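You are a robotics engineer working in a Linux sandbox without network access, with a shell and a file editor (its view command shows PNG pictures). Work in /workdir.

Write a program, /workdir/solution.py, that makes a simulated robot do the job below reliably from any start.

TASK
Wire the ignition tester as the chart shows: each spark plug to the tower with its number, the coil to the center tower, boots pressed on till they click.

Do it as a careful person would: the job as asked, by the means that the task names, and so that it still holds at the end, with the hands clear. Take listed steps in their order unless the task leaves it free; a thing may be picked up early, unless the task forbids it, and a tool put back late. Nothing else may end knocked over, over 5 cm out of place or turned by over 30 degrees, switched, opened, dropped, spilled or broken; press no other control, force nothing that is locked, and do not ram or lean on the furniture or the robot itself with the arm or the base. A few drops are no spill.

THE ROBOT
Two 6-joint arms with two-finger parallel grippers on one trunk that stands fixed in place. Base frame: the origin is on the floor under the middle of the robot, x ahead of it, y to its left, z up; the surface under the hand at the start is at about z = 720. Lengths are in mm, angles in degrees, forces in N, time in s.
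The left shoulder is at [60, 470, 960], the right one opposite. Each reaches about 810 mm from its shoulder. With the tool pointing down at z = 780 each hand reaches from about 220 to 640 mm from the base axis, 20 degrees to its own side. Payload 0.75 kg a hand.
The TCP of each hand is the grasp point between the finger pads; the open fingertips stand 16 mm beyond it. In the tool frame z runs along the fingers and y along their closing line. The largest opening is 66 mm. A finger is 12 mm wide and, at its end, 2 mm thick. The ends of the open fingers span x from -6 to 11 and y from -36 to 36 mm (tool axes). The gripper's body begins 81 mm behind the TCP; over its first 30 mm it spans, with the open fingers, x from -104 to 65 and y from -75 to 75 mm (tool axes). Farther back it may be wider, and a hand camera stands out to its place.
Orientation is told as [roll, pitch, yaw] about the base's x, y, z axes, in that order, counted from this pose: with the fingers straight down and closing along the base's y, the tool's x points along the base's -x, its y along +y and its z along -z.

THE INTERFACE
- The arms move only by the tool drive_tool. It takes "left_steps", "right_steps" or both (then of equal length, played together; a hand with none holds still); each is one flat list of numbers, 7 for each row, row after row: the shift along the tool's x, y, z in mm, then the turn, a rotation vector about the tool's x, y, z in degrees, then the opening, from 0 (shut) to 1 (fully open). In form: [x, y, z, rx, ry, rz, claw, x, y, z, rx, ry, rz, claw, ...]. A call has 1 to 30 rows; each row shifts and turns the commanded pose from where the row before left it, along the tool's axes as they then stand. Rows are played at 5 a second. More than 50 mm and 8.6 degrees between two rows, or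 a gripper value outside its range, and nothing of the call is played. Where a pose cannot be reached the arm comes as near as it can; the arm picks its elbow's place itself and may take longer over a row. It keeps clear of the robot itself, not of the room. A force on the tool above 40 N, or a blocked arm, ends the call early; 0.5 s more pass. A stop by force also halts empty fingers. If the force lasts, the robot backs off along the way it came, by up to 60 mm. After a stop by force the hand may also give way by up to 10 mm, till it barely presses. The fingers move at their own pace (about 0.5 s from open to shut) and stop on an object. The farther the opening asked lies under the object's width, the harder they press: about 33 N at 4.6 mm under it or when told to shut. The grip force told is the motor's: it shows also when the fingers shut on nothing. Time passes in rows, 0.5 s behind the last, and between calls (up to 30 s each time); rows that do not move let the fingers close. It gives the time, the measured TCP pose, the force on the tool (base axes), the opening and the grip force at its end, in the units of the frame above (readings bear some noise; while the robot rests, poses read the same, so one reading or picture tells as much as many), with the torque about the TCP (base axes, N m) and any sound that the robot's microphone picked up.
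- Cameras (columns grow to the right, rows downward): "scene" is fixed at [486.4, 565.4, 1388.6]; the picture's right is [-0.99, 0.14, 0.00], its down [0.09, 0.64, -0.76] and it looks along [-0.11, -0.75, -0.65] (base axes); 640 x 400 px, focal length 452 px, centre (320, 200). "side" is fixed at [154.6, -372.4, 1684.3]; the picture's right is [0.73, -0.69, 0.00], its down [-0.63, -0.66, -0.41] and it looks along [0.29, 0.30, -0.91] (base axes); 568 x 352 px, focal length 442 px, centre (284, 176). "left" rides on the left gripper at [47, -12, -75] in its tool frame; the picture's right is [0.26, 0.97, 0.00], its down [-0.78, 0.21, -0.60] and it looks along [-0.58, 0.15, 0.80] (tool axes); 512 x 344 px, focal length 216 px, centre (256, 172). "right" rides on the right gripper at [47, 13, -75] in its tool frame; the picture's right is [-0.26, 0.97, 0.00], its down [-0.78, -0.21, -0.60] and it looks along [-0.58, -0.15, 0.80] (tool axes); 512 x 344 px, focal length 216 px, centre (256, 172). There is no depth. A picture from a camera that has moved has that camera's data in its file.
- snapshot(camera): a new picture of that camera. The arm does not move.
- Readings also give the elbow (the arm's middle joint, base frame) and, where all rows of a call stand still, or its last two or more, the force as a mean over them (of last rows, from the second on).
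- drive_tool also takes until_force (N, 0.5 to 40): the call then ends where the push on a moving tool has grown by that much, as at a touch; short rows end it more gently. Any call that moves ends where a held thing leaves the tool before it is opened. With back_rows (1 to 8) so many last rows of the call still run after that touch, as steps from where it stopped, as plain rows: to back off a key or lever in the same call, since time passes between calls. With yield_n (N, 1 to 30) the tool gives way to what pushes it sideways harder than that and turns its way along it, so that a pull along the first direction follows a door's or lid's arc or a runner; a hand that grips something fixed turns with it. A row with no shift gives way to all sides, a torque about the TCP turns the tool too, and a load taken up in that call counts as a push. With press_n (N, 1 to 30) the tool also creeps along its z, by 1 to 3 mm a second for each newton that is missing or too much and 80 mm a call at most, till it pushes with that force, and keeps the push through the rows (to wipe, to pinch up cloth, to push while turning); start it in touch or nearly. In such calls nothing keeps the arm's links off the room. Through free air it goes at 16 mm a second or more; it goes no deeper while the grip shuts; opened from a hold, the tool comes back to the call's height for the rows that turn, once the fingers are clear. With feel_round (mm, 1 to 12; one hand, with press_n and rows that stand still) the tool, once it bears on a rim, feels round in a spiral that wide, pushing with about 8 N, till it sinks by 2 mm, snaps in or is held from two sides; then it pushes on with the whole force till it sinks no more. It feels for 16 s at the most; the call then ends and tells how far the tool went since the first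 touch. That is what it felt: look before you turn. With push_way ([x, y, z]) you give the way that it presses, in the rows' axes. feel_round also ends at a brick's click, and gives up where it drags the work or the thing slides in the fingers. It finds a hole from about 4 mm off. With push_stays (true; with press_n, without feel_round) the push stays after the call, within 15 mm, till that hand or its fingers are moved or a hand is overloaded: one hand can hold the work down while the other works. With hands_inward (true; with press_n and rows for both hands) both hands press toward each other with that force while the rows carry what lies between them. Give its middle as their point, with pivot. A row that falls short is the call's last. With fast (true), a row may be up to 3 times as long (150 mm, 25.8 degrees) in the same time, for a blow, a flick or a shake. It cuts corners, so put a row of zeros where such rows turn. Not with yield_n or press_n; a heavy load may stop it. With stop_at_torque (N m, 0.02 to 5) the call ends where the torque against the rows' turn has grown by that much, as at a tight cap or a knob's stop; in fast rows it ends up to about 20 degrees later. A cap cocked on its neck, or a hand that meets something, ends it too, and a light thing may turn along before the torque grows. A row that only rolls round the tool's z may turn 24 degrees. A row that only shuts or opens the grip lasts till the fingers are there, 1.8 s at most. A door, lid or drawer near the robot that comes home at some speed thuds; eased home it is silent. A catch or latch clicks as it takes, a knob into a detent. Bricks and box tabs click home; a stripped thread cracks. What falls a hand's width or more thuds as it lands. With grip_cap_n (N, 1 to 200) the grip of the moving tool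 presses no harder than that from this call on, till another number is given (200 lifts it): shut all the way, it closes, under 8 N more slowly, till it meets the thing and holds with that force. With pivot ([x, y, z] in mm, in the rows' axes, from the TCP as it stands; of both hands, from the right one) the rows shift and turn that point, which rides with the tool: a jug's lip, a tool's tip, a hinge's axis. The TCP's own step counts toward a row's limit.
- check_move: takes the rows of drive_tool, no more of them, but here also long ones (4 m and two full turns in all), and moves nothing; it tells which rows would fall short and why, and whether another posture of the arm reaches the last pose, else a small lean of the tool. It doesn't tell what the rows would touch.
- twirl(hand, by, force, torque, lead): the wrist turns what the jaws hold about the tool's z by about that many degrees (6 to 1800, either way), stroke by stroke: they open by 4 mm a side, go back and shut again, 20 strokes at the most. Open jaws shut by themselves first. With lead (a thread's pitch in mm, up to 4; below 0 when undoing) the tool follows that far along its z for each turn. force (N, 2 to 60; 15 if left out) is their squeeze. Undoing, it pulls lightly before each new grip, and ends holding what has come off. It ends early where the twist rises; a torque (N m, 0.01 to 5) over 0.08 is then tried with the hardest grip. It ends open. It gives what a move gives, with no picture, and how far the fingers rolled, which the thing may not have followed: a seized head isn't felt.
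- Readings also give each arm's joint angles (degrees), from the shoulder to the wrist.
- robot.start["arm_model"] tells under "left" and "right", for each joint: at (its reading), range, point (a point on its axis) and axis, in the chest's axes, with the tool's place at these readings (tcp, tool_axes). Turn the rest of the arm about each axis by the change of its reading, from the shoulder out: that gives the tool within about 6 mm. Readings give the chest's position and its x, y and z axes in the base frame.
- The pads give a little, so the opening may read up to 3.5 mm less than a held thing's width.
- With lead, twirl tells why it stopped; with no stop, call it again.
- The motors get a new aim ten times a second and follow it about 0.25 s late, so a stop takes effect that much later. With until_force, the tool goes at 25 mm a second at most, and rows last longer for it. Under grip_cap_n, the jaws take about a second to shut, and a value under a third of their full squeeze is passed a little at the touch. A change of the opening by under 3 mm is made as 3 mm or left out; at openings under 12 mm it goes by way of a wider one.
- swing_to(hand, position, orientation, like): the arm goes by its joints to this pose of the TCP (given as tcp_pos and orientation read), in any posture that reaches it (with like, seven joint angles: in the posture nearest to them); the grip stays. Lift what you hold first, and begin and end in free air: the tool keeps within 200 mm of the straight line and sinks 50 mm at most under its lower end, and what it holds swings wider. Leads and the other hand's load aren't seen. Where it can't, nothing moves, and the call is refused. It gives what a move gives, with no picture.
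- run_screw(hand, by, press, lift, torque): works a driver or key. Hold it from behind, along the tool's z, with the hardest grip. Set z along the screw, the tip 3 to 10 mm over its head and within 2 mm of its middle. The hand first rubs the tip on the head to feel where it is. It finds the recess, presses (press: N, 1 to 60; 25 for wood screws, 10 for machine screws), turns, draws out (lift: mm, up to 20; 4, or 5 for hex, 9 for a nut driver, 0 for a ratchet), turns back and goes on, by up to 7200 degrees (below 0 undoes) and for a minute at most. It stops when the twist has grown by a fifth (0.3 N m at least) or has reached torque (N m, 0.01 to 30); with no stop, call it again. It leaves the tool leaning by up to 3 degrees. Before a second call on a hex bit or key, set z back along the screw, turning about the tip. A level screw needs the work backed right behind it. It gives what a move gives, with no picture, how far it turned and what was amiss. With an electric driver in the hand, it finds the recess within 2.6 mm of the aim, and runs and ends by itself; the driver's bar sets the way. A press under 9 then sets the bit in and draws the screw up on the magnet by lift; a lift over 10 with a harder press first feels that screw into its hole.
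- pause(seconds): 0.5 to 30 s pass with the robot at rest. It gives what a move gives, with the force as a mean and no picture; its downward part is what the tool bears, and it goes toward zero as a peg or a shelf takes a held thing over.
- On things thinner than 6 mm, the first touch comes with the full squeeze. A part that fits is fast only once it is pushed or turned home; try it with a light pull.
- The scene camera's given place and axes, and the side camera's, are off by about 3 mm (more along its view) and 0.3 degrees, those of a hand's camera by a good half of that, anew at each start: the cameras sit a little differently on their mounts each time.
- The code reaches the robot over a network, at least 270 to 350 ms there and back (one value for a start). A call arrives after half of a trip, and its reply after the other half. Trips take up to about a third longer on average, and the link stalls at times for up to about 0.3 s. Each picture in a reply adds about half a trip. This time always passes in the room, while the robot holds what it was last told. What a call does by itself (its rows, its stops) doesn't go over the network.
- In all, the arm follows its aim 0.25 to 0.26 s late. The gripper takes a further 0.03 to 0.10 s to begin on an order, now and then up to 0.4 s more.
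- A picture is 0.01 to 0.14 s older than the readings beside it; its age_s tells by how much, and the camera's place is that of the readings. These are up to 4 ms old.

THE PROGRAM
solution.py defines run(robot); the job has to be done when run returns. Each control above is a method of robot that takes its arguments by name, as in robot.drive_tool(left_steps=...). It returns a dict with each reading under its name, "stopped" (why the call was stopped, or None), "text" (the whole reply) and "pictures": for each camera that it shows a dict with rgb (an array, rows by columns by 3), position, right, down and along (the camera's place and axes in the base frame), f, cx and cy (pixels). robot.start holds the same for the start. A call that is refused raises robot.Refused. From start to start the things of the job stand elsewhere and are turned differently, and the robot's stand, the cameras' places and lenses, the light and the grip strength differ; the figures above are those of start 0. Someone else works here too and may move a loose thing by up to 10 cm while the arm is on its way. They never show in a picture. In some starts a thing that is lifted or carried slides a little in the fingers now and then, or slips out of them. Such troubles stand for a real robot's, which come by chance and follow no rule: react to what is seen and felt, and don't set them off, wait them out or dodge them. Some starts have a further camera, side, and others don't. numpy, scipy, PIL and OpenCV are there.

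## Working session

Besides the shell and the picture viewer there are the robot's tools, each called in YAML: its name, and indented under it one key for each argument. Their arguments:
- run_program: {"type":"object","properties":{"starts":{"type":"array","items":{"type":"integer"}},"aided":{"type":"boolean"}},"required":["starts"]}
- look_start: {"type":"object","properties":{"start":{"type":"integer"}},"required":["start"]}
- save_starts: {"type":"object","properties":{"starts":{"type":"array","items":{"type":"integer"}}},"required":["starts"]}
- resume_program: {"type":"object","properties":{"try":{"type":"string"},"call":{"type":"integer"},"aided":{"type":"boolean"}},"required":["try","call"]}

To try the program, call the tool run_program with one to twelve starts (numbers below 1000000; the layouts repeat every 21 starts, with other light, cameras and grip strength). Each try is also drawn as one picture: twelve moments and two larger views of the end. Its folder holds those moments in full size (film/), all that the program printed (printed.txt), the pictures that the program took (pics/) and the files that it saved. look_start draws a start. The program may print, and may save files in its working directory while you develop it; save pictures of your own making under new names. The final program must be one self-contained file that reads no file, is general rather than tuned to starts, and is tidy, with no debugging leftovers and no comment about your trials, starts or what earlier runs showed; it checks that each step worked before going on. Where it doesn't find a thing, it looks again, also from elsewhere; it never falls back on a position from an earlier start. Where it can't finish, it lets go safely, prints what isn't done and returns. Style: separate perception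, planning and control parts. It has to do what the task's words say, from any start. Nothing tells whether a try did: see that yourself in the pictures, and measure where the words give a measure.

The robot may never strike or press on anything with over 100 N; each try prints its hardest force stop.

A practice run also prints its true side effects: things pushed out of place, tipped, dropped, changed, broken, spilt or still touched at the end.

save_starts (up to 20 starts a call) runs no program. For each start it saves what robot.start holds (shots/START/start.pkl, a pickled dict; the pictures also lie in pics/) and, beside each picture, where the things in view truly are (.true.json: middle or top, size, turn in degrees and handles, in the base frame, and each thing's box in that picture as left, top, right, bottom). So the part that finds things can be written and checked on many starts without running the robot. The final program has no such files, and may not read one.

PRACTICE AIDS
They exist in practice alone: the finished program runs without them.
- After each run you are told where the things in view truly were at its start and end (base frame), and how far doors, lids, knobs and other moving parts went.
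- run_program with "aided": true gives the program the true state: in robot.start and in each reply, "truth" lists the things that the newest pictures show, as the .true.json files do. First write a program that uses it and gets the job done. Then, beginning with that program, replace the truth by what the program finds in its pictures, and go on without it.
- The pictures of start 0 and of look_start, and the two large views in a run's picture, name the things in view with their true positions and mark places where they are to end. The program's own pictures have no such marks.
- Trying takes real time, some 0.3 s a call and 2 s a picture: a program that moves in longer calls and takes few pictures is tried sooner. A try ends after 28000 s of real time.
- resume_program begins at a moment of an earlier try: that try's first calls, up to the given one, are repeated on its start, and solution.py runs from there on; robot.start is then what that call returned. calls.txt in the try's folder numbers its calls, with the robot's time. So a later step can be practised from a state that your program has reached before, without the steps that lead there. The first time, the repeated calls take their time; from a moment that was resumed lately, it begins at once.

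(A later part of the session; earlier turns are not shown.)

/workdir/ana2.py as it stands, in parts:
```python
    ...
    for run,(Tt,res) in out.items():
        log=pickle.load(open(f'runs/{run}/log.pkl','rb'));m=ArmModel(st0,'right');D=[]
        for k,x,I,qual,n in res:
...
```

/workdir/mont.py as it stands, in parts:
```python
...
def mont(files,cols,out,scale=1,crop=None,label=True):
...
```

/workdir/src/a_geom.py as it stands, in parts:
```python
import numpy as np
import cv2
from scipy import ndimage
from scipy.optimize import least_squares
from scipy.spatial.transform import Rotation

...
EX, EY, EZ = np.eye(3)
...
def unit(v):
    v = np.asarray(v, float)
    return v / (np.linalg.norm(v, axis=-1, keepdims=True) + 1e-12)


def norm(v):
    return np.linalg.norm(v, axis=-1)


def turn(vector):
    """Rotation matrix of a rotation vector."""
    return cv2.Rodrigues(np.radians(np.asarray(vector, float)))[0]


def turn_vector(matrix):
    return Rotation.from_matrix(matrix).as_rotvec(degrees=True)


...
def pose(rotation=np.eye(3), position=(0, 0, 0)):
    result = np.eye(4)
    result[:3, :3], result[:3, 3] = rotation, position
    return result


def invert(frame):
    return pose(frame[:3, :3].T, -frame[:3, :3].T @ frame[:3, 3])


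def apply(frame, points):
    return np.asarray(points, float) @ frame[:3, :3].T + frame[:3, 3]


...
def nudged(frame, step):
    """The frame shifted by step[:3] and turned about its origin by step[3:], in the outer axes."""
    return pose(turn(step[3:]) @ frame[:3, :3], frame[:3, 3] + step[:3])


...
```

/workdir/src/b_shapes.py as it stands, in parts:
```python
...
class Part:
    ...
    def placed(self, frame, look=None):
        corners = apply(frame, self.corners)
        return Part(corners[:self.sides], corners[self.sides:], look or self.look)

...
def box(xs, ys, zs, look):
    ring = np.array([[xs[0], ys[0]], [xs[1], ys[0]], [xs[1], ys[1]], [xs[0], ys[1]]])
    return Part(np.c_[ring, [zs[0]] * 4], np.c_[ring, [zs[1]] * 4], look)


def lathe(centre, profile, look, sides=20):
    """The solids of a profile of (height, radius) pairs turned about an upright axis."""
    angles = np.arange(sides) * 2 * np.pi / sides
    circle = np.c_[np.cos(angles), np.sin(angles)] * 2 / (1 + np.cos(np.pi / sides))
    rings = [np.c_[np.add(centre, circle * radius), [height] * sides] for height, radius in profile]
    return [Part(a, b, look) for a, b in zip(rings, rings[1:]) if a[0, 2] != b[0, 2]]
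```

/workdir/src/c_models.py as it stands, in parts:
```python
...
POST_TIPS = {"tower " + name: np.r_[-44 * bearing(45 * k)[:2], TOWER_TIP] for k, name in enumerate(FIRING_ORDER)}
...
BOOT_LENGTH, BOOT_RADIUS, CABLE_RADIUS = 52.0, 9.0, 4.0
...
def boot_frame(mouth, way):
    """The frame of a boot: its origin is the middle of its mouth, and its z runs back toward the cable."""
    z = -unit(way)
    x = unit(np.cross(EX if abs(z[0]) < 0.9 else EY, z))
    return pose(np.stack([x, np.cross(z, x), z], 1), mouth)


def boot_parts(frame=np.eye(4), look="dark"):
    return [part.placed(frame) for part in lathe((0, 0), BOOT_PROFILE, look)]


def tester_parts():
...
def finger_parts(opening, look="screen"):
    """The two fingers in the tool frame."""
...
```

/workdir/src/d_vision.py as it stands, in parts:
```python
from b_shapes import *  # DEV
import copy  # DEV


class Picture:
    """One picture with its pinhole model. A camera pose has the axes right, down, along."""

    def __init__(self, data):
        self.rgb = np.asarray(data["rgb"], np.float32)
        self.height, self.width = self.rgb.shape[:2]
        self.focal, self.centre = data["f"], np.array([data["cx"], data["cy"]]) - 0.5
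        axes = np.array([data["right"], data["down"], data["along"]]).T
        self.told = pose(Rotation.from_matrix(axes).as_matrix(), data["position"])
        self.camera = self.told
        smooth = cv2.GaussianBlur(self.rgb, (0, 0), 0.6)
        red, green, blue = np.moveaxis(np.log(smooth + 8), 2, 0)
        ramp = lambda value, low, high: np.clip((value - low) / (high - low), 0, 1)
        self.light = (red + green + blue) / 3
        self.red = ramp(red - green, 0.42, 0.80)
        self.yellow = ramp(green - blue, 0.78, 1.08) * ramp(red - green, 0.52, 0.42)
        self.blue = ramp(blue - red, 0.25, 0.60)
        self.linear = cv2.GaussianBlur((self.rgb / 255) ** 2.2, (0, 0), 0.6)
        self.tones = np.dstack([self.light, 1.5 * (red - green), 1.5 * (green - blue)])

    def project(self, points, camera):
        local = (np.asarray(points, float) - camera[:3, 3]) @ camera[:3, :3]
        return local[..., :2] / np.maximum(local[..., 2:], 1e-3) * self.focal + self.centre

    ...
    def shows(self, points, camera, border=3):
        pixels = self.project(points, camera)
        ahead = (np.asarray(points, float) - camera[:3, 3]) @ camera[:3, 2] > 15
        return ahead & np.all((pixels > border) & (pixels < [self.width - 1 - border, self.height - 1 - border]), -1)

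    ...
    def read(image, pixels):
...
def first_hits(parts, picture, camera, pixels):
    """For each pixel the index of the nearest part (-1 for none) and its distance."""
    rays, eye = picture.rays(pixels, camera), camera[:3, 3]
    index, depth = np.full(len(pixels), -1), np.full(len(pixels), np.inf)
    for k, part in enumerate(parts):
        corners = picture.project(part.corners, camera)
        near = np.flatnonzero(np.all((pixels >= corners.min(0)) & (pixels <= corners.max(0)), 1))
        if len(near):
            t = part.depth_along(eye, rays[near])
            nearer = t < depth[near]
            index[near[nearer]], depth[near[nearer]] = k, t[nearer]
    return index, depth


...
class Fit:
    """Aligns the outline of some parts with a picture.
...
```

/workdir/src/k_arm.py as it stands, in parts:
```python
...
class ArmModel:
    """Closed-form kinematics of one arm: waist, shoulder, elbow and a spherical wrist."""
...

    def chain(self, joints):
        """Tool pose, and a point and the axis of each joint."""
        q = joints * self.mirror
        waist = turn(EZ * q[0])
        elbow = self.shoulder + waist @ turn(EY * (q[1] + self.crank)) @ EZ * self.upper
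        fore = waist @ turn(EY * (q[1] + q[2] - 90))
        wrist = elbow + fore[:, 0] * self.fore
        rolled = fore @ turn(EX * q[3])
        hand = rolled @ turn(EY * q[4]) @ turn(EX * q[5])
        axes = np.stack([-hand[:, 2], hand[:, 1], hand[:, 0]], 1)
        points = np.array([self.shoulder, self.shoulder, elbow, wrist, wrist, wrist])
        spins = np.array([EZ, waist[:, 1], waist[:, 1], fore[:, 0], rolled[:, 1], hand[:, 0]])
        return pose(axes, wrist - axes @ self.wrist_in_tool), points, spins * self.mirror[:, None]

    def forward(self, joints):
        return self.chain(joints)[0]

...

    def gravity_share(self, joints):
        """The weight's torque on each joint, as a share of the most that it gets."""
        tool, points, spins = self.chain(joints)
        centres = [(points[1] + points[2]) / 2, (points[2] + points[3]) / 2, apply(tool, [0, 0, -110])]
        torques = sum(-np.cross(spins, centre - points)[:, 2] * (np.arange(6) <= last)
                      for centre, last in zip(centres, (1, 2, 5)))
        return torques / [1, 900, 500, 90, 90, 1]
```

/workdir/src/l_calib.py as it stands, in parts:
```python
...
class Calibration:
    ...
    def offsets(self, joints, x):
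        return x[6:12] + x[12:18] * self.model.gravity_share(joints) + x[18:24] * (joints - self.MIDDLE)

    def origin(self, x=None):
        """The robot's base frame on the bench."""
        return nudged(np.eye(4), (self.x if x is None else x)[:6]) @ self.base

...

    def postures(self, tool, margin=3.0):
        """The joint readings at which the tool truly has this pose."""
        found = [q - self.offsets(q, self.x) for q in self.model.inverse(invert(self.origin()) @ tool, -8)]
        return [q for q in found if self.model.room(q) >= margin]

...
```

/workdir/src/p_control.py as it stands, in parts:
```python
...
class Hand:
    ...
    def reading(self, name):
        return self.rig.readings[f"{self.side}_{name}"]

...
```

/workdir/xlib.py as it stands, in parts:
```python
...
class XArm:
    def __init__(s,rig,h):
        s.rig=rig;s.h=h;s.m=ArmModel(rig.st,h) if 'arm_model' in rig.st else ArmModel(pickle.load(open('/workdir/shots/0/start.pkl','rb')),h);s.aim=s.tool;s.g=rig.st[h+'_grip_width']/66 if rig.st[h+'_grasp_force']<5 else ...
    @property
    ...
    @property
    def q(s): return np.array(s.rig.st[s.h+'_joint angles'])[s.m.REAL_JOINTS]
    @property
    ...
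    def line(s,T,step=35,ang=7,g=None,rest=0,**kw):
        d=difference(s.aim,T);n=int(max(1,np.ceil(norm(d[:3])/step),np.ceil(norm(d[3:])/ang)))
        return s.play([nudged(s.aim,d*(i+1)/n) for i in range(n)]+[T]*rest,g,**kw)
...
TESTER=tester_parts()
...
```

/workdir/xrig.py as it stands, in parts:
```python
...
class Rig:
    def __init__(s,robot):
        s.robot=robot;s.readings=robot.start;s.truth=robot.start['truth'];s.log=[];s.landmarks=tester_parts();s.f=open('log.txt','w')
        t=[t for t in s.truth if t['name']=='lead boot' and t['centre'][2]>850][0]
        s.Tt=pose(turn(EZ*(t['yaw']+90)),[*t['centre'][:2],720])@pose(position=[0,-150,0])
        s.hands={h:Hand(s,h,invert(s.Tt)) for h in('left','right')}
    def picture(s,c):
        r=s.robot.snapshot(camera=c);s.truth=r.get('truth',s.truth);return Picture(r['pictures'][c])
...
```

```bash
cd /workdir; cp solution.py exp12.py
python - <<'E'
import re
p='/workdir/src/k_arm.py';s=open(p).read()
old=s[s.index("    def chain(self, joints):"):s.index("    def forward(self, joints):")]
new='''    def chain(self, joints):
        """Tool pose, and a point and the axis of each joint; for one posture or an array of them."""
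        q = np.moveaxis(joints * self.mirror, -1, 0)
        waist = turn_about(2, q[0])
        elbow = self.shoulder + (waist @ turn_about(1, q[1] + self.crank))[..., 2] * self.upper
        fore = waist @ turn_about(1, q[1] + q[2] - 90)
        wrist = elbow + fore[..., 0] * self.fore
        rolled = fore @ turn_about(0, q[3])
        hand = rolled @ turn_about(1, q[4]) @ turn_about(0, q[5])
        axes = hand[..., ::-1] * [-1, 1, 1]
        shoulder = self.shoulder + 0 * elbow
        points = np.stack([shoulder, shoulder, elbow, wrist, wrist, wrist], -2)
        spins = np.stack([waist[..., 2], waist[..., 1], waist[..., 1], fore[..., 0], rolled[..., 1], hand[..., 0]], -2)
        return pose(axes, wrist - axes @ self.wrist_in_tool), points, spins * self.mirror[:, None]

'''
s=s.replace(old,new)
old=s[s.index("    def gravity_share"):]
new='''    def gravity_share(self, joints):
        """The weight's torque on each joint, as a share of the most that it gets."""
        tool, points, spins = self.chain(joints)
        shoulder, elbow, wrist = points[..., 1:2, :], points[..., 2:3, :], points[..., 3:4, :]
        centres = [(shoulder + elbow) / 2, (elbow + wrist) / 2, wrist + 90 * tool[..., None, :3, 2]]
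        levers = sum((centre - points) * (np.arange(6) <= last)[:, None] for centre, last in zip(centres, (1, 2, 5)))
        return (spins[..., 1] * levers[..., 0] - spins[..., 0] * levers[..., 1]) / [1, 900, 500, 90, 90, 1]
'''
s=s.replace(old,new);open(p,'w').write(s)
p='/workdir/src/a_geom.py';s=open(p).read()
s=s.replace('''def turn_vector(''','''def turn_about(axis, angles):
    """Rotation matrices about the x, y or z axis (0, 1 or 2)."""
    cos, sin = np.cos(np.radians(angles)), np.sin(np.radians(angles))
    i, j = (axis + 1) % 3, (axis + 2) % 3
    result = np.zeros(np.shape(angles) + (3, 3))
    result[..., axis, axis] = 1
    result[..., i, i], result[..., i, j], result[..., j, i], result[..., j, j] = cos, -sin, sin, cos
    return result


def turn_vector(''')
s=s.replace('''    result = np.eye(4)
    result[:3, :3], result[:3, 3] = rotation, position
''','''    result = np.zeros(np.shape(rotation)[:-2] + (4, 4))
    result[..., :3, :3], result[..., :3, 3], result[..., 3, 3] = rotation, position, 1
''')
s=s.replace("import numpy as np\nimport cv2\nfrom scipy import ndimage\nfrom scipy.optimize import least_squares\n","import copy\n\nimport cv2\nimport numpy as np\n")
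open(p,'w').write(s)
p='/workdir/src/d_vision.py';s=open(p).read()
s=s.replace('''        corners = picture.project(part.corners, camera)
        near = np.flatnonzero(np.all((pixels >= corners.min(0)) & (pixels <= corners.max(0)), 1))
        if len(near):''','''        if ((part.corners - eye) @ camera[:3, 2]).max() < 5:
            continue
        corners = picture.project(part.corners, camera)
        (left, top), (right, bottom) = corners.min(0), corners.max(0)
        near = np.flatnonzero((columns >= left) & (columns <= right) & (rows >= top) & (rows <= bottom))
        if len(near):''')
s=s.replace('''    index, depth = np.full(len(pixels), -1), np.full(len(pixels), np.inf)
''','''    index, depth = np.full(len(pixels), -1), np.full(len(pixels), np.inf)
    columns, rows = np.ascontiguousarray(pixels.T)
''')
s=s.replace("import copy  # DEV\n","")
open(p,'w').write(s)
p='/workdir/src/c_models.py';s=open(p).read()
s+='''

def wrist_parts(look="screen"):
    """The gripper behind its fingers, in the tool frame: rail, camera, motor and the bracket on its back."""
    return [box((-23, 23), (-75, 75), (-102, -72), look), box((23, 62), (-25, 25), (-90, -68), look),
            box((-40, 26), (-27, 27), (-200, -102), look), box((-114, -40), (-23, 23), (-134, -90), look)]


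def rod(start, end, radius, look="screen"):
    frame = boot_frame(start, np.subtract(start, end))
    return lathe((0, 0), [(0, radius), (norm(np.subtract(end, start)), radius)], look, 8)[0].placed(frame)
'''
open(p,'w').write(s)
p='/workdir/src/l_calib.py';s=open(p).read()
s=s.replace('''    def postures(self''','''    def skeleton(self, joints):
        """The tool's pose and the places of shoulder, elbow and wrist."""
        tool, points, _ = self.model.chain(joints + self.offsets(joints, self.x))
        return self.origin() @ tool, apply(self.origin(), points[..., 1:4, :])

    def postures(self''')
open(p,'w').write(s)
E
cat > src/e_survey.py <<'E'
from c_models import *  # DEV
from d_vision import *  # DEV

TABLE_HEIGHT = 720.0
CABLE_LENGTH = 396.0


def find_tester(picture):
    """The bench frame in the base frame and the quality of its fit; the red cap gives the places to try."""
    red = cv2.morphologyEx((picture.red > 0.6).astype(np.uint8), cv2.MORPH_CLOSE, np.ones((5, 5), np.uint8))
    _, _, boxes, _ = cv2.connectedComponentsWithStats(red)
    eye, parts, best = picture.told[:3, 3], tester_parts(), (None, 0.0)
    spread = np.array([12, 12, 5, 0.5, 0.5, 3.0])
    for left, top, width, height, area in boxes[1:]:
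        ray = picture.rays([left + width / 2, top + height / 2], picture.told)
        distance = (TABLE_HEIGHT + 98 - eye[2]) / min(ray[2], -1e-3)
        place, size = eye + ray * distance, np.sqrt(area) * distance / picture.focal
        if 60 < size < 150 and 300 < place[0] < 750 and abs(place[1]) < 400:
            for yaw in (0, -8, 8, -16, 16, -24, 24):
                guess = pose(turn(EZ * yaw), [place[0], place[1], TABLE_HEIGHT])
                fit = Fit(picture, parts, lambda x: invert(nudged(guess, x * spread)) @ picture.told, 6)
                if fit.count > 80 and fit.quality > best[1]:
                    best = nudged(guess, fit.x * spread), fit.quality
                if best[1] > 0.65:
                    return best
    return best


def place_fixed_camera(picture, base, landmarks, screens):
    """Correct a fixed camera's told pose by its view of the tester."""
    told, spread = base @ picture.told, np.array([4, 4, 4, 0.4, 0.4, 0.4])
    blinds = [part.placed(invert(told)) for part in screens]
    fit = Fit(picture, landmarks, lambda x: nudged(told, x * spread), 6, blinds)
    picture.camera, picture.placed = fit.camera, fit.quality > 0.42 and fit.count > 80
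    return picture.placed


class View:
    """A placed picture, reduced to how deep each pixel lies within the patches of each colour."""

    def __init__(self, picture, solids):
        self.picture, self.camera = picture, picture.camera
        grid = np.stack(np.meshgrid(np.arange(0, picture.width, 2), np.arange(0, picture.height, 2)), -1) + 0.5
        pixels, size = grid.reshape(-1, 2), (picture.width, picture.height)
        index, depth = first_hits(solids, picture, self.camera, pixels)
        looks = np.array([part.look for part in solids] + ["none"])[index]
        spread = lambda values: cv2.resize(values.reshape(grid.shape[:2]).astype(np.float32), size,
                                           interpolation=cv2.INTER_NEAREST)
        self.horizon = cv2.erode(spread(np.where(looks == "plate", 1e4, np.minimum(depth, 1e4))), np.ones((3, 3)))
        rays = picture.rays(pixels, self.camera)
        ground = self.camera[:3, 3] + rays * self.camera[2, 3] / np.maximum(-rays[:, 2:], 1e-3)
        table = (looks == "none") & (np.abs(ground[:, 0] + 60) < 150) & (np.abs(ground[:, 1] + 50) < 350)
        dark = self._dark(picture, spread(table) > 0, spread(looks == "plate") > 0)
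        masks = {"yellow": picture.yellow > 0.5, "blue": picture.blue > 0.5}
        masks["dark"] = dark & ~masks["blue"]
        masks["boot"] = masks["dark"] | masks["yellow"] | masks["blue"]
        self.inside = {name: self._signed_distance(mask, name == "boot") for name, mask in masks.items()}

    @staticmethod
    def _dark(picture, table, plate):
        warmth = picture.tones[..., 1] + picture.tones[..., 2]
        wooden = table & (warmth > 0.45) & (picture.yellow < 0.1)
        if wooden.sum() < 200:
            return np.zeros(warmth.shape, bool)
        light, warmth = picture.light - np.median(picture.light[wooden]), warmth - np.median(warmth[wooden])
        dark = ((light < -0.3) & (warmth < -0.35) | (light < -1.1)) & (picture.red < 0.5)
        if plate.sum() > 50:
            dark &= ~plate | (light < np.median(light[plate]) - 0.3)
        return dark

    @staticmethod
    def _signed_distance(mask, close):
        mask = mask.astype(np.uint8)
        if close:
            mask = cv2.morphologyEx(mask, cv2.MORPH_CLOSE, np.ones((3, 3), np.uint8))
        within, without = (cv2.distanceTransform(m, cv2.DIST_L2, 5) for m in (mask, 1 - mask))
        return np.clip(np.where(mask, within - 0.5, 0.5 - without), -60, 60).astype(np.float32)

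    def sample(self, points, *names):
        """Which points are in plain view, and how many mm within each named patch they appear."""
        local = (points - self.camera[:3, 3].astype(points.dtype)) @ self.camera[:3, :3].astype(points.dtype)
        scale = np.maximum(local[:, 2], 1) / self.picture.focal
        u, v = (local[:, k] / scale + self.picture.centre[k] for k in (0, 1))
        seen = (local[:, 2] > 30) & (u > 1) & (u < self.picture.width - 2) & (v > 1) & (v < self.picture.height - 2)
        i, j = np.where(seen, v, 0), np.where(seen, u, 0)
        row, column = i.astype(np.int32), j.astype(np.int32)
        seen &= self.horizon[row, column] ** 2 > np.einsum("ij,ij->i", local, local)
        down, across, values = i - row, j - column, []
        for image in (self.inside[name] for name in names):
            upper = image[row, column] * (1 - across) + image[row, column + 1] * across
            lower = image[row + 1, column] * (1 - across) + image[row + 1, column + 1] * across
            values.append((upper * (1 - down) + lower * down) * scale)
        return (seen, *values)

    def cable_vote(self, points, colour, slack=2.5):
        """From 1 on the middle of a cable to -1.5 well beside it; a dark thing may hide the cable."""
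        seen, inside, dark = self.sample(points, colour, "dark")
        vote = 2.5 * np.exp(-0.5 * (np.maximum(3.0 - inside, 0) / slack) ** 2) - 1.5
        return seen, np.where(dark > 0, np.maximum(vote, -0.6), vote) * seen

    def boot_vote(self, points, radius):
        seen, inside, dark = self.sample(points, "boot", "dark")
        vote = 2.5 * np.exp(-0.5 * (np.maximum(radius - inside, 0) / 4.0) ** 2) - 1.5
        return seen, np.where(dark > 0, vote, np.minimum(vote, -0.3)) * seen


class Boot:
    """A loose boot: the middle of its mouth, and the way that the mouth points."""

    def __init__(self, mouth, way, colour, score=1.0):
        self.mouth, self.way, self.colour, self.score = mouth, way, colour, score
        self.tail, self.middle = mouth - BOOT_LENGTH * way, mouth - BOOT_LENGTH / 2 * way

    def axis(self, count=7):
        return np.linspace(self.mouth - 5 * self.way, self.tail + 8 * self.way, count)


def sphere_points(count):
    k = np.arange(count) + 0.5
    z, angle = 1 - 2 * k / count, k * np.pi * (3 - np.sqrt(5))
    return np.c_[np.sqrt(1 - z * z) * np.cos(angle), np.sqrt(1 - z * z) * np.sin(angle), z]


class Survey:
    """Cables and loose boots in space, from several views. Seated boots are among the views' solids."""

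    LOW, HIGH, CELL = np.array([-270.0, -480, 4]), np.array([180.0, 340, 400]), 4.0
    BODY = np.array([[6, 4.5], [13, 7.5], [21, 8], [29, 8], [37, 8], [44, 7.5]])

    def __init__(self, views):
        self.views = views
        self.cables = self._carve()
        self.boots = self._find_boots()

    def _poll(self, points, vote):
        """The mean vote of the views that see each point; few views count for less."""
        flat = points.reshape(-1, 3)
        seen, votes = np.sum([vote(view, flat) for view in self.views], 0)
        return (votes / np.maximum(seen, 3)).reshape(points.shape[:-1])

    def cable_score(self, points, colour, slack=2.5):
        return self._poll(points, lambda view, flat: view.cable_vote(flat, colour, slack))

    def _carve(self):
        """For each colour the cells of a grid that look like cable from all sides."""
        axes = [np.arange(a, b, 3 * self.CELL, dtype=np.float32) for a, b in zip(self.LOW + self.CELL, self.HIGH)]
        coarse = np.stack(np.meshgrid(*axes), -1).reshape(-1, 3)
        eighths = np.stack(np.meshgrid(*[[-self.CELL, 0, self.CELL]] * 3), -1).reshape(-1, 3)
        cables = {}
        for colour in ("yellow", "blue"):
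            cells = (coarse[self.cable_score(coarse, colour, 12.0) > 0.5][:, None] + eighths).reshape(-1, 3)
            cables[colour] = cells[self.cable_score(cells, colour, 3.2) > 0.6]
        return cables

    def boot_score(self, tails, ways, colour):
        """How well a dark body ahead of each tail and a cable behind it agree with the views."""
        body = tails[:, None] + self.BODY[:, :1] * ways[:, None]
        radii = np.tile(self.BODY[:, 1], len(tails))
        dark = self._poll(body, lambda view, flat: view.boot_vote(flat, radii)).mean(1)
        cable = self.cable_score(tails[:, None] - np.array([[4], [9], [15]]) * ways[:, None], colour, 3.2).mean(1)
        mouths = tails + BOOT_LENGTH * ways
        sunk = np.maximum(BOOT_RADIUS * norm(ways[:, :2]) - 1.5 - mouths[:, 2], 0) + np.maximum(4 - tails[:, 2], 0)
        return 0.65 * dark + 0.35 * cable - 0.1 * sunk * (mouths[:, 0] > -200)

    def _find_boots(self):
        found, directions, random = [], sphere_points(160), np.random.default_rng(0)
        for colour, cells in self.cables.items():
            tails, ways = np.repeat(cells, len(directions), 0), np.tile(directions, (len(cells), 1))
            middles = np.round((tails + 28 * ways) / self.CELL).astype(np.int64)
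            keys, first, back = np.unique(middles @ [1 << 40, 1 << 20, 1], return_index=True, return_inverse=True)
            dark = self._poll(middles[first] * self.CELL, lambda view, flat: view.boot_vote(flat, 6.0))
            likely = (dark[back] > 0.35) & (middles[:, 2] > 0)
            tails, ways = tails[likely], ways[likely]
            scores = self.boot_score(tails, ways, colour) if len(tails) else np.zeros(0)
            for _ in range(24):
                if not len(scores) or scores.max() < 0.15:
                    break
                tail, way = tails[scores.argmax()], ways[scores.argmax()]
                scores[(norm(tails - tail) < 12) & (ways @ way > 0.85)] = -1
                for size in (3, 2.2, 1.5, 1, 0.6):
                    tried = tail + size * np.r_[[[0, 0, 0]], random.normal(size=(120, 3))]
                    aims = unit(tail + 45 * way + size * np.r_[[[0, 0, 0]], random.normal(size=(120, 3))] - tried)
                    merit = self.boot_score(tried, aims, colour)
                    top = np.argsort(-merit)[:5]
                    tail, way = tried[top].mean(0), unit(aims[top].mean(0))
                found.append(Boot(tail + BOOT_LENGTH * way, way, colour, merit.max()))
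                scores[(norm(tails - tail) < 12) & (ways @ way > 0.85)] = -1
        boots = []
        for boot in sorted(found, key=lambda boot: -boot.score):
            if boot.score > 0.4 and all(norm(boot.axis()[:, None] - other.axis()).min() > 10 for other in boots):
                boots.append(boot)
        return boots
E
cat > sdata.py <<'E'
from xlib import *
from e_survey import *
from mont import mont
ST0=pickle.load(open('/workdir/shots/0/start.pkl','rb'));MODELS={h:ArmModel(ST0,h) for h in('left','right')}
def arm_parts(st,Tt,h,tool=None):
    m=MODELS[h];T,pts,_=m.chain(np.array(st[h+'_joint angles'])[m.REAL_JOINTS]);T=invert(Tt)@T;pts=apply(invert(Tt),pts)
    if tool is not None: return [p.placed(tool) for p in finger_parts(st[h+'_grip_width'])]
    return [p.placed(T) for p in finger_parts(st[h+'_grip_width'])+wrist_parts()]+[rod(pts[1],pts[2],70),rod(pts[2],pts[3],45)]
def survey(run,tag):
    f=f'runs/{run}/sv2_{tag}.pkl'
    if os.path.exists(f): return pickle.load(open(f,'rb'))
    log=pickle.load(open(f'runs/{run}/log.pkl','rb'));es=[e for e in log if e['tag']==tag and e['cam']];Tt=es[0]['Tt'];out=[];truth={}
    for e in es:
        for b in e['st']['truth']:
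            if b['name']=='lead boot': truth[tuple(np.round(np.array(b['centre'])/6))]=(apply(invert(Tt),b['centre']),b['tilt'])
    seated=[t for t in POST_TIPS.values() if any(norm(c-t-[0,0,3])<10 for c,_ in truth.values())]
    for e in es:
        arms=[p for h in MODELS for p in arm_parts(e['st'],Tt,h,e['camera']@invert(e['mount']) if h==e['cam'] else None)]
        if 'camera' in e: cam=e['camera']
        else: p=Picture(e['pic']);place_fixed_camera(p,invert(Tt),TESTER,arms);cam=p.camera
        out.append(dict(pic=e['pic'],camera=cam,solids=TESTER+arms+[p for t in seated for p in boot_parts(boot_frame(t-[0,0,23],-EZ))],name=e['cam']))
    r=(out,list(truth.values()),seated);pickle.dump(r,open(f,'wb'));return r
def views(vs):
    out=[]
    for v in vs:
        p=Picture(v['pic']);p.camera=v['camera'];out.append(View(p,v['solids']))
    return out
ALL=[(f'010_start{s}',t) for s in(0,3,9,14) for t in('s0','s1')]
def draw(view,sv,paths=(),S=1.25):
    p=view.picture;im=cv2.resize(p.rgb[:,:,::-1].astype(np.uint8),None,fx=S,fy=S);pr=lambda X:((p.project(X,view.camera)+.5)*S).astype(np.int32)
    for b in sv.boots:
        a,c=pr(b.tail),pr(b.mouth);cv2.line(im,tuple(a.tolist()),tuple(c.tolist()),(0,255,0),1);cv2.circle(im,tuple(c.tolist()),2,(0,0,255),-1);cv2.putText(im,'%.2f'%b.score,tuple((c+4).tolist()),0,.35,(255,255,255))
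    for P_ in paths: cv2.polylines(im,[pr(P_)],False,(255,0,255),1)
    return im
def plan(sv,paths=(),S=.6):
    im=np.zeros((int(860*S),int(900*S),3),np.uint8);a=lambda X:np.c_[(340-X[:,1])*S,(180-X[:,0])*S].astype(np.int32);b=lambda X:np.c_[(340-X[:,1])*S,(855-X[:,2])*S].astype(np.int32)
    for f in(a,b):
        for c,col in(('yellow',(0,160,160)),('blue',(255,80,0))):
            for u in f(sv.cables[c]): cv2.circle(im,tuple(u.tolist()),1,col,-1)
        for bo in sv.boots: cv2.polylines(im,[f(np.array([bo.tail,bo.mouth]))],False,(0,255,0),2)
        for P_ in paths: cv2.polylines(im,[f(P_)],False,(255,0,255),1)
    return im
E
cat > t19.py <<'E'
from sdata import *
import time
sel=[int(x) for x in sys.argv[1].split(',')];ims=[]
for run,tag in ALL:
    vs,truth,seated=survey(run,tag);t=time.time();V=views([vs[i] for i in sel]);t1=time.time();sv=Survey(V);t2=time.time()
    loose=[c for c,tl in truth if c[2]<80];M=np.array([b.middle for b in sv.boots])
    print(run,tag,'%.1f %.1f'%(t1-t,t2-t1),{k:len(v) for k,v in sv.cables.items()},'err',' '.join('%.0f/%.2f'%(norm(M-c).min(),sv.boots[norm(M-c).argmin()].score) for c in loose),'false',[(b.middle.round().tolist(),round(b.score,2)) for b in sv.boots if norm(np.array(loose)-b.middle).min()>9])
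    ims.append(plan(sv))
mont(ims,4,'v/m.png')
E
export OMP_NUM_THREADS=1 OPENBLAS_NUM_THREADS=1; python t19.py 0,1,4,8,9,10,11
```

```text
010_start0 s0 0.3 0.9 {'yellow': 1894, 'blue': 7349} err 90/0.57 81/0.43 139/0.57 4/0.75 3/0.53 3/0.43 2/0.57 4/0.66 89/0.57 false [([-21.0, -471.0, 172.0], np.float64(0.64)), ([-21.0, -501.0, 145.0], np.float64(0.62)), ([-23.0, -424.0, 180.0], np.float64(0.57)), ([-23.0, -456.0, 166.0], np.float64(0.57))]
010_start0 s1 0.3 0.9 {'yellow': 1269, 'blue': 7427} err 34/0.77 116/0.47 139/0.48 7/0.47 2/0.77 5/0.48 4/0.66 94/0.48 false [([-19.0, -503.0, 163.0], np.float64(0.66)), ([-23.0, -459.0, 165.0], np.float64(0.62)), ([-23.0, -425.0, 180.0], np.float64(0.52))]
010_start3 s0 0.2 0.2 {'yellow': 100, 'blue': 9} err 3/0.55 445/0.55 45/0.55 457/0.55 99/0.55 515/0.55 117/0.55 473/0.55 99/0.55 false []
010_start3 s1 0.2 0.1 {'yellow': 83, 'blue': 25} err 111/0.58 433/0.58 66/0.58 433/0.58 3/0.58 25/0.58 432/0.58 152/0.58 false []
010_start9 s0 0.2 0.2 {'yellow': 212, 'blue': 107} err 2/0.66 3/0.53 3/0.55 2/0.59 4/0.75 64/0.53 46/0.55 60/0.59 5/0.69 false []
010_start9 s1 0.2 0.2 {'yellow': 218, 'blue': 97} err 2/0.64 3/0.60 2/0.54 3/0.64 64/0.54 46/0.60 59/0.54 76/0.60 false []
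010_start14 s0 0.2 0.2 {'yellow': 250, 'blue': 37} err 452/0.66 4/0.66 372/0.66 4/0.45 322/0.66 3/0.42 394/0.66 70/0.42 453/0.66 false []
010_start14 s1 0.2 0.2 {'yellow': 243, 'blue': 33} err 84/0.60 4/0.70 2/0.60 3/0.57 135/0.60 93/0.60 82/0.57 99/0.60 false []
```

```bash
cd /workdir; export OMP_NUM_THREADS=1 OPENBLAS_NUM_THREADS=1; cat > t20.py <<'E'
from sdata import *
run,tag=ALL[int(sys.argv[1])];vs,truth,seated=survey(run,tag);V=views([vs[i] for i in (0,1,4,8,9,10,11)]);ims=[]
for v in V:
    p=v.picture;im=(p.rgb[:,:,::-1]*.6).astype(np.uint8);im[v.inside['dark']>0]=(120,0,120);im[v.inside['yellow']>0]=(0,255,255);im[v.inside['blue']>0]=(255,255,0);im[v.horizon<1000]//=2;im[v.horizon<1000,1]+=40
    for c,t in truth:
        u=p.project(c,v.camera);cv2.circle(im,tuple(np.round(u).astype(int).tolist()),2,(0,0,255),-1)
    ims.append(im)
mont(ims[:6],3,'v/m.png')
E
python t20.py 2
```

```text
(no output)
```

View /workdir/v/m.png

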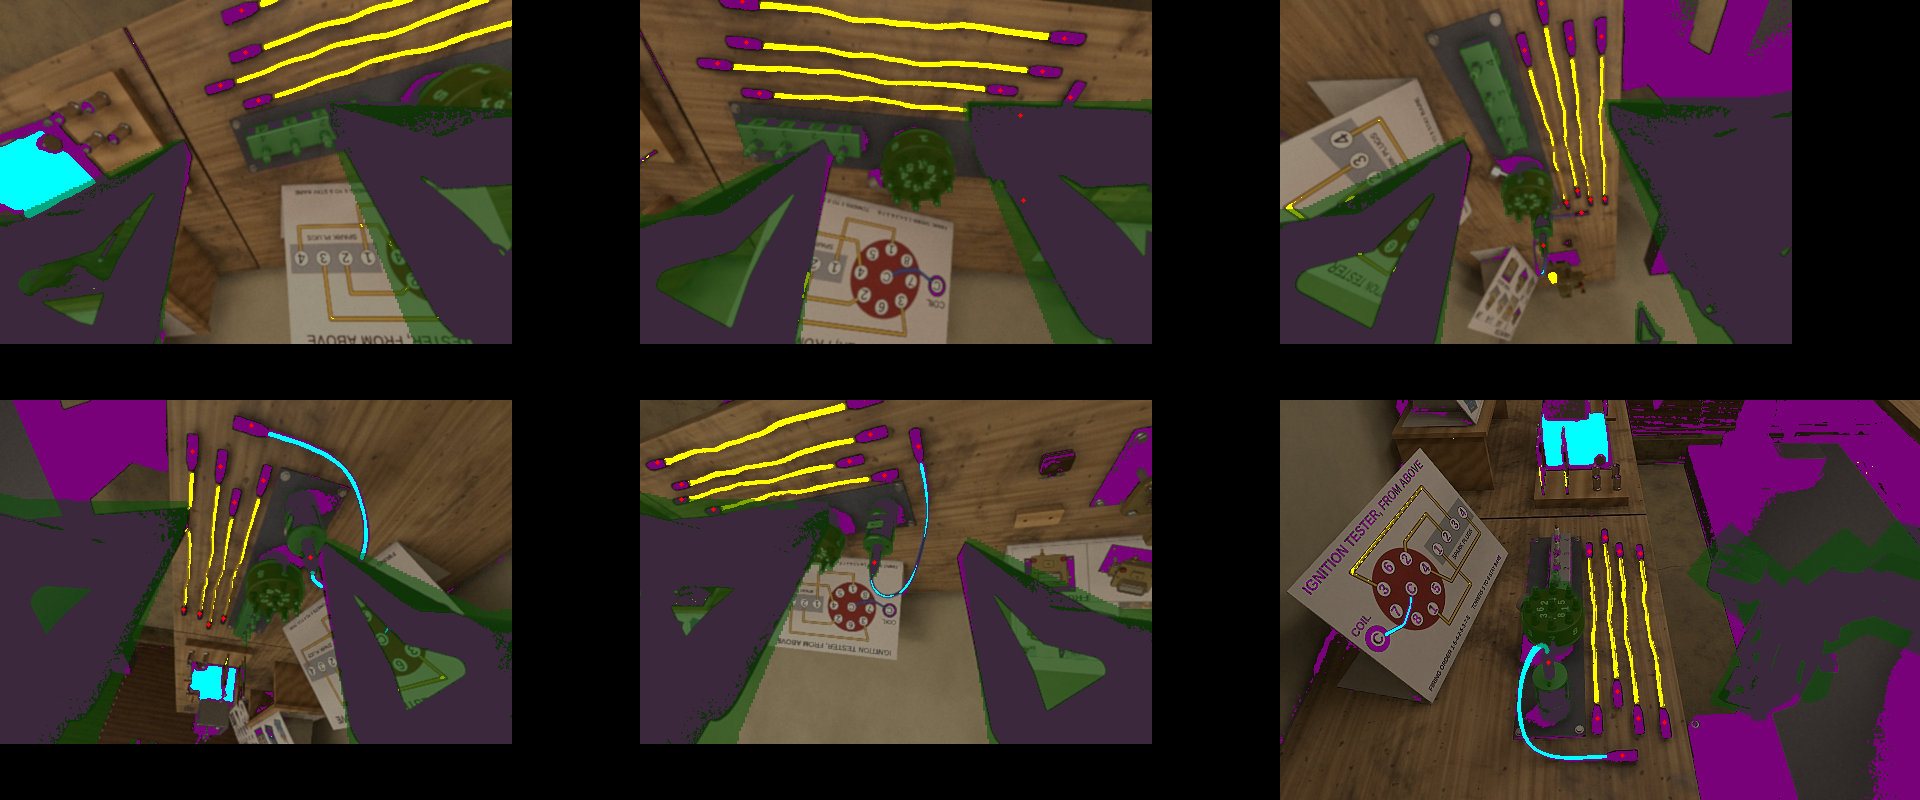

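```bash
cd /workdir; export OMP_NUM_THREADS=1 OPENBLAS_NUM_THREADS=1; cat > t21.py <<'E'
from sdata import *
# tone statistics of wood, yellow core, blue core, boots, plate for each camera
for run,tag in ALL[::2]:
    vs,truth,seated=survey(run,tag)
    for i in (1,8,10,11):
        p=Picture(vs[i]['pic']);cam=vs[i]['camera'];xs,ys=np.meshgrid(np.arange(-210,200,10),np.arange(-400,300,10));X=np.c_[xs.ravel(),ys.ravel(),0*xs.ravel()]
        X=X[p.shows(X,cam)];t=p.read(p.tones,p.project(X,cam));t=t[(t[:,1]+t[:,2]>.45)&(t[:,0]>4)];wood=np.median(t,0)
        core=lambda m:np.median(p.tones[cv2.erode(m.astype(np.uint8),np.ones((3,3)))>0],0)-wood
        B=np.array([c for c,_ in truth]);B=B[p.shows(B,cam)];bt=p.read(p.tones,p.project(B,cam))-wood
        print(run[4:],i,'wood',wood,'sd',t.std(0),'yel',core(p.yellow>.5),'blue',core(p.blue>.5) if i!=1 else '','boot',np.median(bt,0))
E
python t21.py 2>/dev/null
```

```text
start0 1 wood [4.75 0.34 0.69] sd [0.25 0.23 0.39] yel [0.08 0.02 1.15] blue  boot [-0.68 -0.26 -0.55]
start0 8 wood [4.66 0.37 0.68] sd [0.22 0.22 0.32] yel [0.09 0.02 1.09] blue [-1.07 -1.34 -1.44] boot [-0.57 -0.24 -0.51]
start0 10 wood [4.71 0.33 0.64] sd [0.22 0.22 0.32] yel [0.07 0.02 1.16] blue [-1.1  -1.38 -1.44] boot [-0.67 -0.26 -0.51]
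start0 11 wood [4.69 0.34 0.61] sd [0.21 0.23 0.31] yel [-0.01  0.04  1.32] blue [-0.04 -0.94 -1.37] boot [-0.55 -0.28 -0.54]
start3 1 wood [4.79 0.45 0.66] sd [0.24 0.24 0.3 ] yel [ 0.15 -0.02  1.16] blue  boot [-0.6  -0.26 -0.53]
start3 8 wood [4.74 0.39 0.64] sd [0.22 0.23 0.25] yel [0.1  0.   1.03] blue [-0.99 -1.21 -1.41] boot [-0.61 -0.23 -0.44]
start3 10 wood [4.61 0.42 0.64] sd [0.18 0.13 0.27] yel [0.11 0.01 1.09] blue [-1.09 -1.26 -1.41] boot [-0.64 -0.27 -0.52]
start3 11 wood [4.83 0.31 0.5 ] sd [0.17 0.1  0.21] yel [nan nan nan] blue [-0.96 -0.94 -1.28] boot [-0.76 -0.23 -0.42]
start9 1 wood [4.72 0.28 0.57] sd [0.21 0.2  0.37] yel [0.16 0.02 1.24] blue  boot [-0.55 -0.27 -0.53]
start9 8 wood [4.73 0.32 0.59] sd [0.23 0.25 0.29] yel [0.05 0.02 1.1 ] blue [-1.   -1.23 -1.41] boot [-0.57 -0.25 -0.52]
start9 10 wood [4.57 0.3  0.54] sd [0.16 0.08 0.16] yel [-0.32  0.08  1.47] blue [-0.09 -0.77 -1.35] boot [-0.51 -0.27 -0.51]
start9 11 wood [4.81 0.27 0.51] sd [0.19 0.17 0.25] yel [-0.62  0.18  1.97] blue [-0.92 -1.16 -1.35] boot [-0.63 -0.25 -0.45]
start14 1 wood [4.74 0.4  0.61] sd [0.2  0.2  0.34] yel [0.11 0.02 1.25] blue  boot [-0.66 -0.26 -0.53]
start14 8 wood [4.8  0.37 0.6 ] sd [0.21 0.24 0.27] yel [0.01 0.02 1.17] blue [-1.04 -1.26 -1.42] boot [-0.66 -0.25 -0.49]
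start14 10 wood [4.75 0.33 0.6 ] sd [0.2  0.18 0.3 ] yel [-0.03  0.04  1.25] blue [-0.28 -0.92 -1.28] boot [-0.79 -0.26 -0.51]
start14 11 wood [4.72 0.35 0.54] sd [0.14 0.09 0.22] yel [-1.16  0.24  1.66] blue [-1.12 -1.2  -1.36] boot [-0.91 -0.22 -0.42]
```

```bash
cd /workdir; export OMP_NUM_THREADS=1 OPENBLAS_NUM_THREADS=1; python - <<'E'
p='/workdir/src/e_survey.py';s=open(p).read()
old=s[s.index("        dark = self._dark("):s.index("    @staticmethod\n    def _signed_distance")]
new='''        masks = self._patches(picture, spread(table) > 0, spread(looks == "plate") > 0)
        self.inside = {name: self._signed_distance(mask, name == "boot") for name, mask in masks.items()}

    @staticmethod
    def _patches(picture, table, plate):
        """The colours are judged against the table's wood, which cancels the camera's cast."""
        wooden = table & (picture.tones[..., 1] + picture.tones[..., 2] > 0.45)
        wood = np.median(picture.tones[wooden if wooden.sum() > 200 else ~plate], 0)
        light, red, green = np.moveaxis(picture.tones - wood, 2, 0)
        ridge = cv2.morphologyEx(green, cv2.MORPH_TOPHAT, np.ones((7, 7), np.uint8))
        yellow = ((green > 0.45) | (green > 0.2) & (ridge > 0.33)) & (red < 0.4) & (light > -1.5)
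        blue = (red + green < -1.2) & (light > -1.9)
        dark = ((light < -0.3) & (red + green < -0.35) | (light < -1.1)) & (red < 0.4) & ~blue & ~yellow
        if plate.sum() > 50:
            dark &= ~plate | (light < np.median(light[plate]) - 0.25)
        return {"yellow": yellow, "blue": blue, "dark": dark, "boot": yellow | blue | dark}

'''
s=s.replace(old,new)
old=s[s.index("        return (seen, *values)"):s.index("class Boot:")]
new='''        return (seen * np.clip(2.1 - 0.6 * scale, 0.35, 1), scale, *values)

    def cable_vote(self, points, colour, reach):
        """The weight of this view, and its vote: from 1 within reach of a cable's middle to -1.5 far from it."""
        weight, scale, inside, dark = self.sample(points, colour, "dark")
        off = np.maximum(CABLE_RADIUS - 0.7 * scale - inside - reach, 0) / (1.5 + 0.8 * scale)
        vote = 2.5 * np.exp(-0.5 * off ** 2) - 1.5
        return weight, weight * np.where(dark > 0, np.maximum(vote, -0.6), vote)

    def boot_vote(self, points, radius):
        weight, scale, inside, dark = self.sample(points, "boot", "dark")
        off = np.maximum(radius - 0.9 * scale - inside, 0) / (2.5 + 0.8 * scale)
        vote = 2.5 * np.exp(-0.5 * off ** 2) - 1.5
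        return weight, weight * np.where(dark > 0, vote, np.minimum(vote, -0.3))


'''
s=s.replace(old,new)
s=s.replace('"""Which points are in plain view, and how many mm within each named patch they appear."""','"""How well each point is seen, the mm per pixel there, and how many mm within each patch it appears."""')
s=s.replace("colour, slack=2.5):\n        return self._poll(points, lambda view, flat: view.cable_vote(flat, colour, slack))","colour, reach=0.0):\n        return self._poll(points, lambda view, flat: view.cable_vote(flat, colour, reach))")
s=s.replace("colour, 12.0) > 0.5]","colour, 9.0) > 0.55]").replace("colour, 3.2) > 0.6]","colour, 1.5) > 0.65]").replace("colour, 3.2).mean(1)","colour, 0.7).mean(1)")
s=s.replace("np.maximum(seen, 3)","np.maximum(seen, 2.5)")
s=s.replace("[-270.0, -480, 4]","[-270.0, -440, 4]").replace("[[6, 4.5], [13, 7.5], [21, 8], [29, 8], [37, 8], [44, 7.5]]","[[5, 5.5], [13, 8], [21, 8.5], [29, 8.5], [37, 8.5], [44, 8]]").replace("boot_vote(flat, 6.0)","boot_vote(flat, 5.5)")
open(p,'w').write(s)
p='/workdir/src/d_vision.py';s=open(p).read()
s=s.replace('''        ramp = lambda value, low, high: np.clip((value - low) / (high - low), 0, 1)
        self.light = (red + green + blue) / 3
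        self.red = ramp(red - green, 0.42, 0.80)
        self.yellow = ramp(green - blue, 0.78, 1.08) * ramp(red - green, 0.52, 0.42)
        self.blue = ramp(blue - red, 0.25, 0.60)
''','''        self.red = np.clip((red - green - 0.42) / 0.38, 0, 1)
''').replace("np.dstack([self.light,","np.dstack([(red + green + blue) / 3,")
open(p,'w').write(s)
E
sed -i 's/round(b.score,2))/round(float(b.score),2))/' t19.py; python t19.py 0,1,4,8,9,10,11
```

```text
010_start0 s0 0.3 0.9 {'yellow': 7658, 'blue': 710} err 6/0.86 3/0.94 4/0.85 4/0.97 3/0.95 3/0.95 2/0.97 3/1.00 1/0.97 false [([-7.0, 155.0, 158.0], 0.47)]
010_start0 s1 0.3 0.8 {'yellow': 6971, 'blue': 737} err 4/0.79 2/0.92 1/0.87 2/0.96 3/0.97 3/0.92 4/0.99 1/0.96 false [([-96.0, 128.0, 47.0], 0.6), ([-7.0, 155.0, 149.0], 0.47)]
010_start3 s0 0.3 0.8 {'yellow': 6132, 'blue': 399} err 2/0.94 3/0.95 2/0.91 3/0.94 2/0.90 2/0.90 3/0.90 2/0.92 3/0.87 false [([-8.0, 155.0, 157.0], 0.53), ([10.0, 139.0, 154.0], 0.43)]
010_start3 s1 0.2 0.7 {'yellow': 4968, 'blue': 441} err 3/0.92 3/0.97 1/0.91 3/0.93 3/0.95 19/0.83 2/0.92 2/0.83 false [([-80.0, 157.0, 15.0], 0.83), ([-8.0, 155.0, 152.0], 0.64), ([10.0, 141.0, 154.0], 0.45)]
010_start9 s0 0.3 0.9 {'yellow': 7375, 'blue': 681} err 1/0.98 2/0.97 1/0.97 2/0.97 4/0.99 2/0.95 2/0.97 3/0.98 1/0.99 false [([-4.0, 156.0, 165.0], 0.52), ([2.0, 142.0, 150.0], 0.45)]
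010_start9 s1 0.3 0.9 {'yellow': 6750, 'blue': 657} err 4/0.96 1/0.97 2/0.96 4/0.99 3/0.96 1/0.95 3/0.98 1/0.99 false [([4.0, -224.0, 98.0], 0.77), ([-7.0, 157.0, 149.0], 0.61), ([2.0, 140.0, 156.0], 0.43)]
010_start14 s0 0.2 0.6 {'yellow': 5322, 'blue': 488} err 4/0.88 4/0.98 2/0.94 2/0.96 4/0.94 1/0.94 1/0.91 2/0.94 2/0.97 false [([-8.0, 157.0, 149.0], 0.67)]
010_start14 s1 0.2 0.8 {'yellow': 5042, 'blue': 453} err 4/0.92 4/0.98 3/0.95 1/0.98 5/0.96 2/0.91 2/0.95 2/0.97 false [([-8.0, 157.0, 150.0], 0.7)]
```

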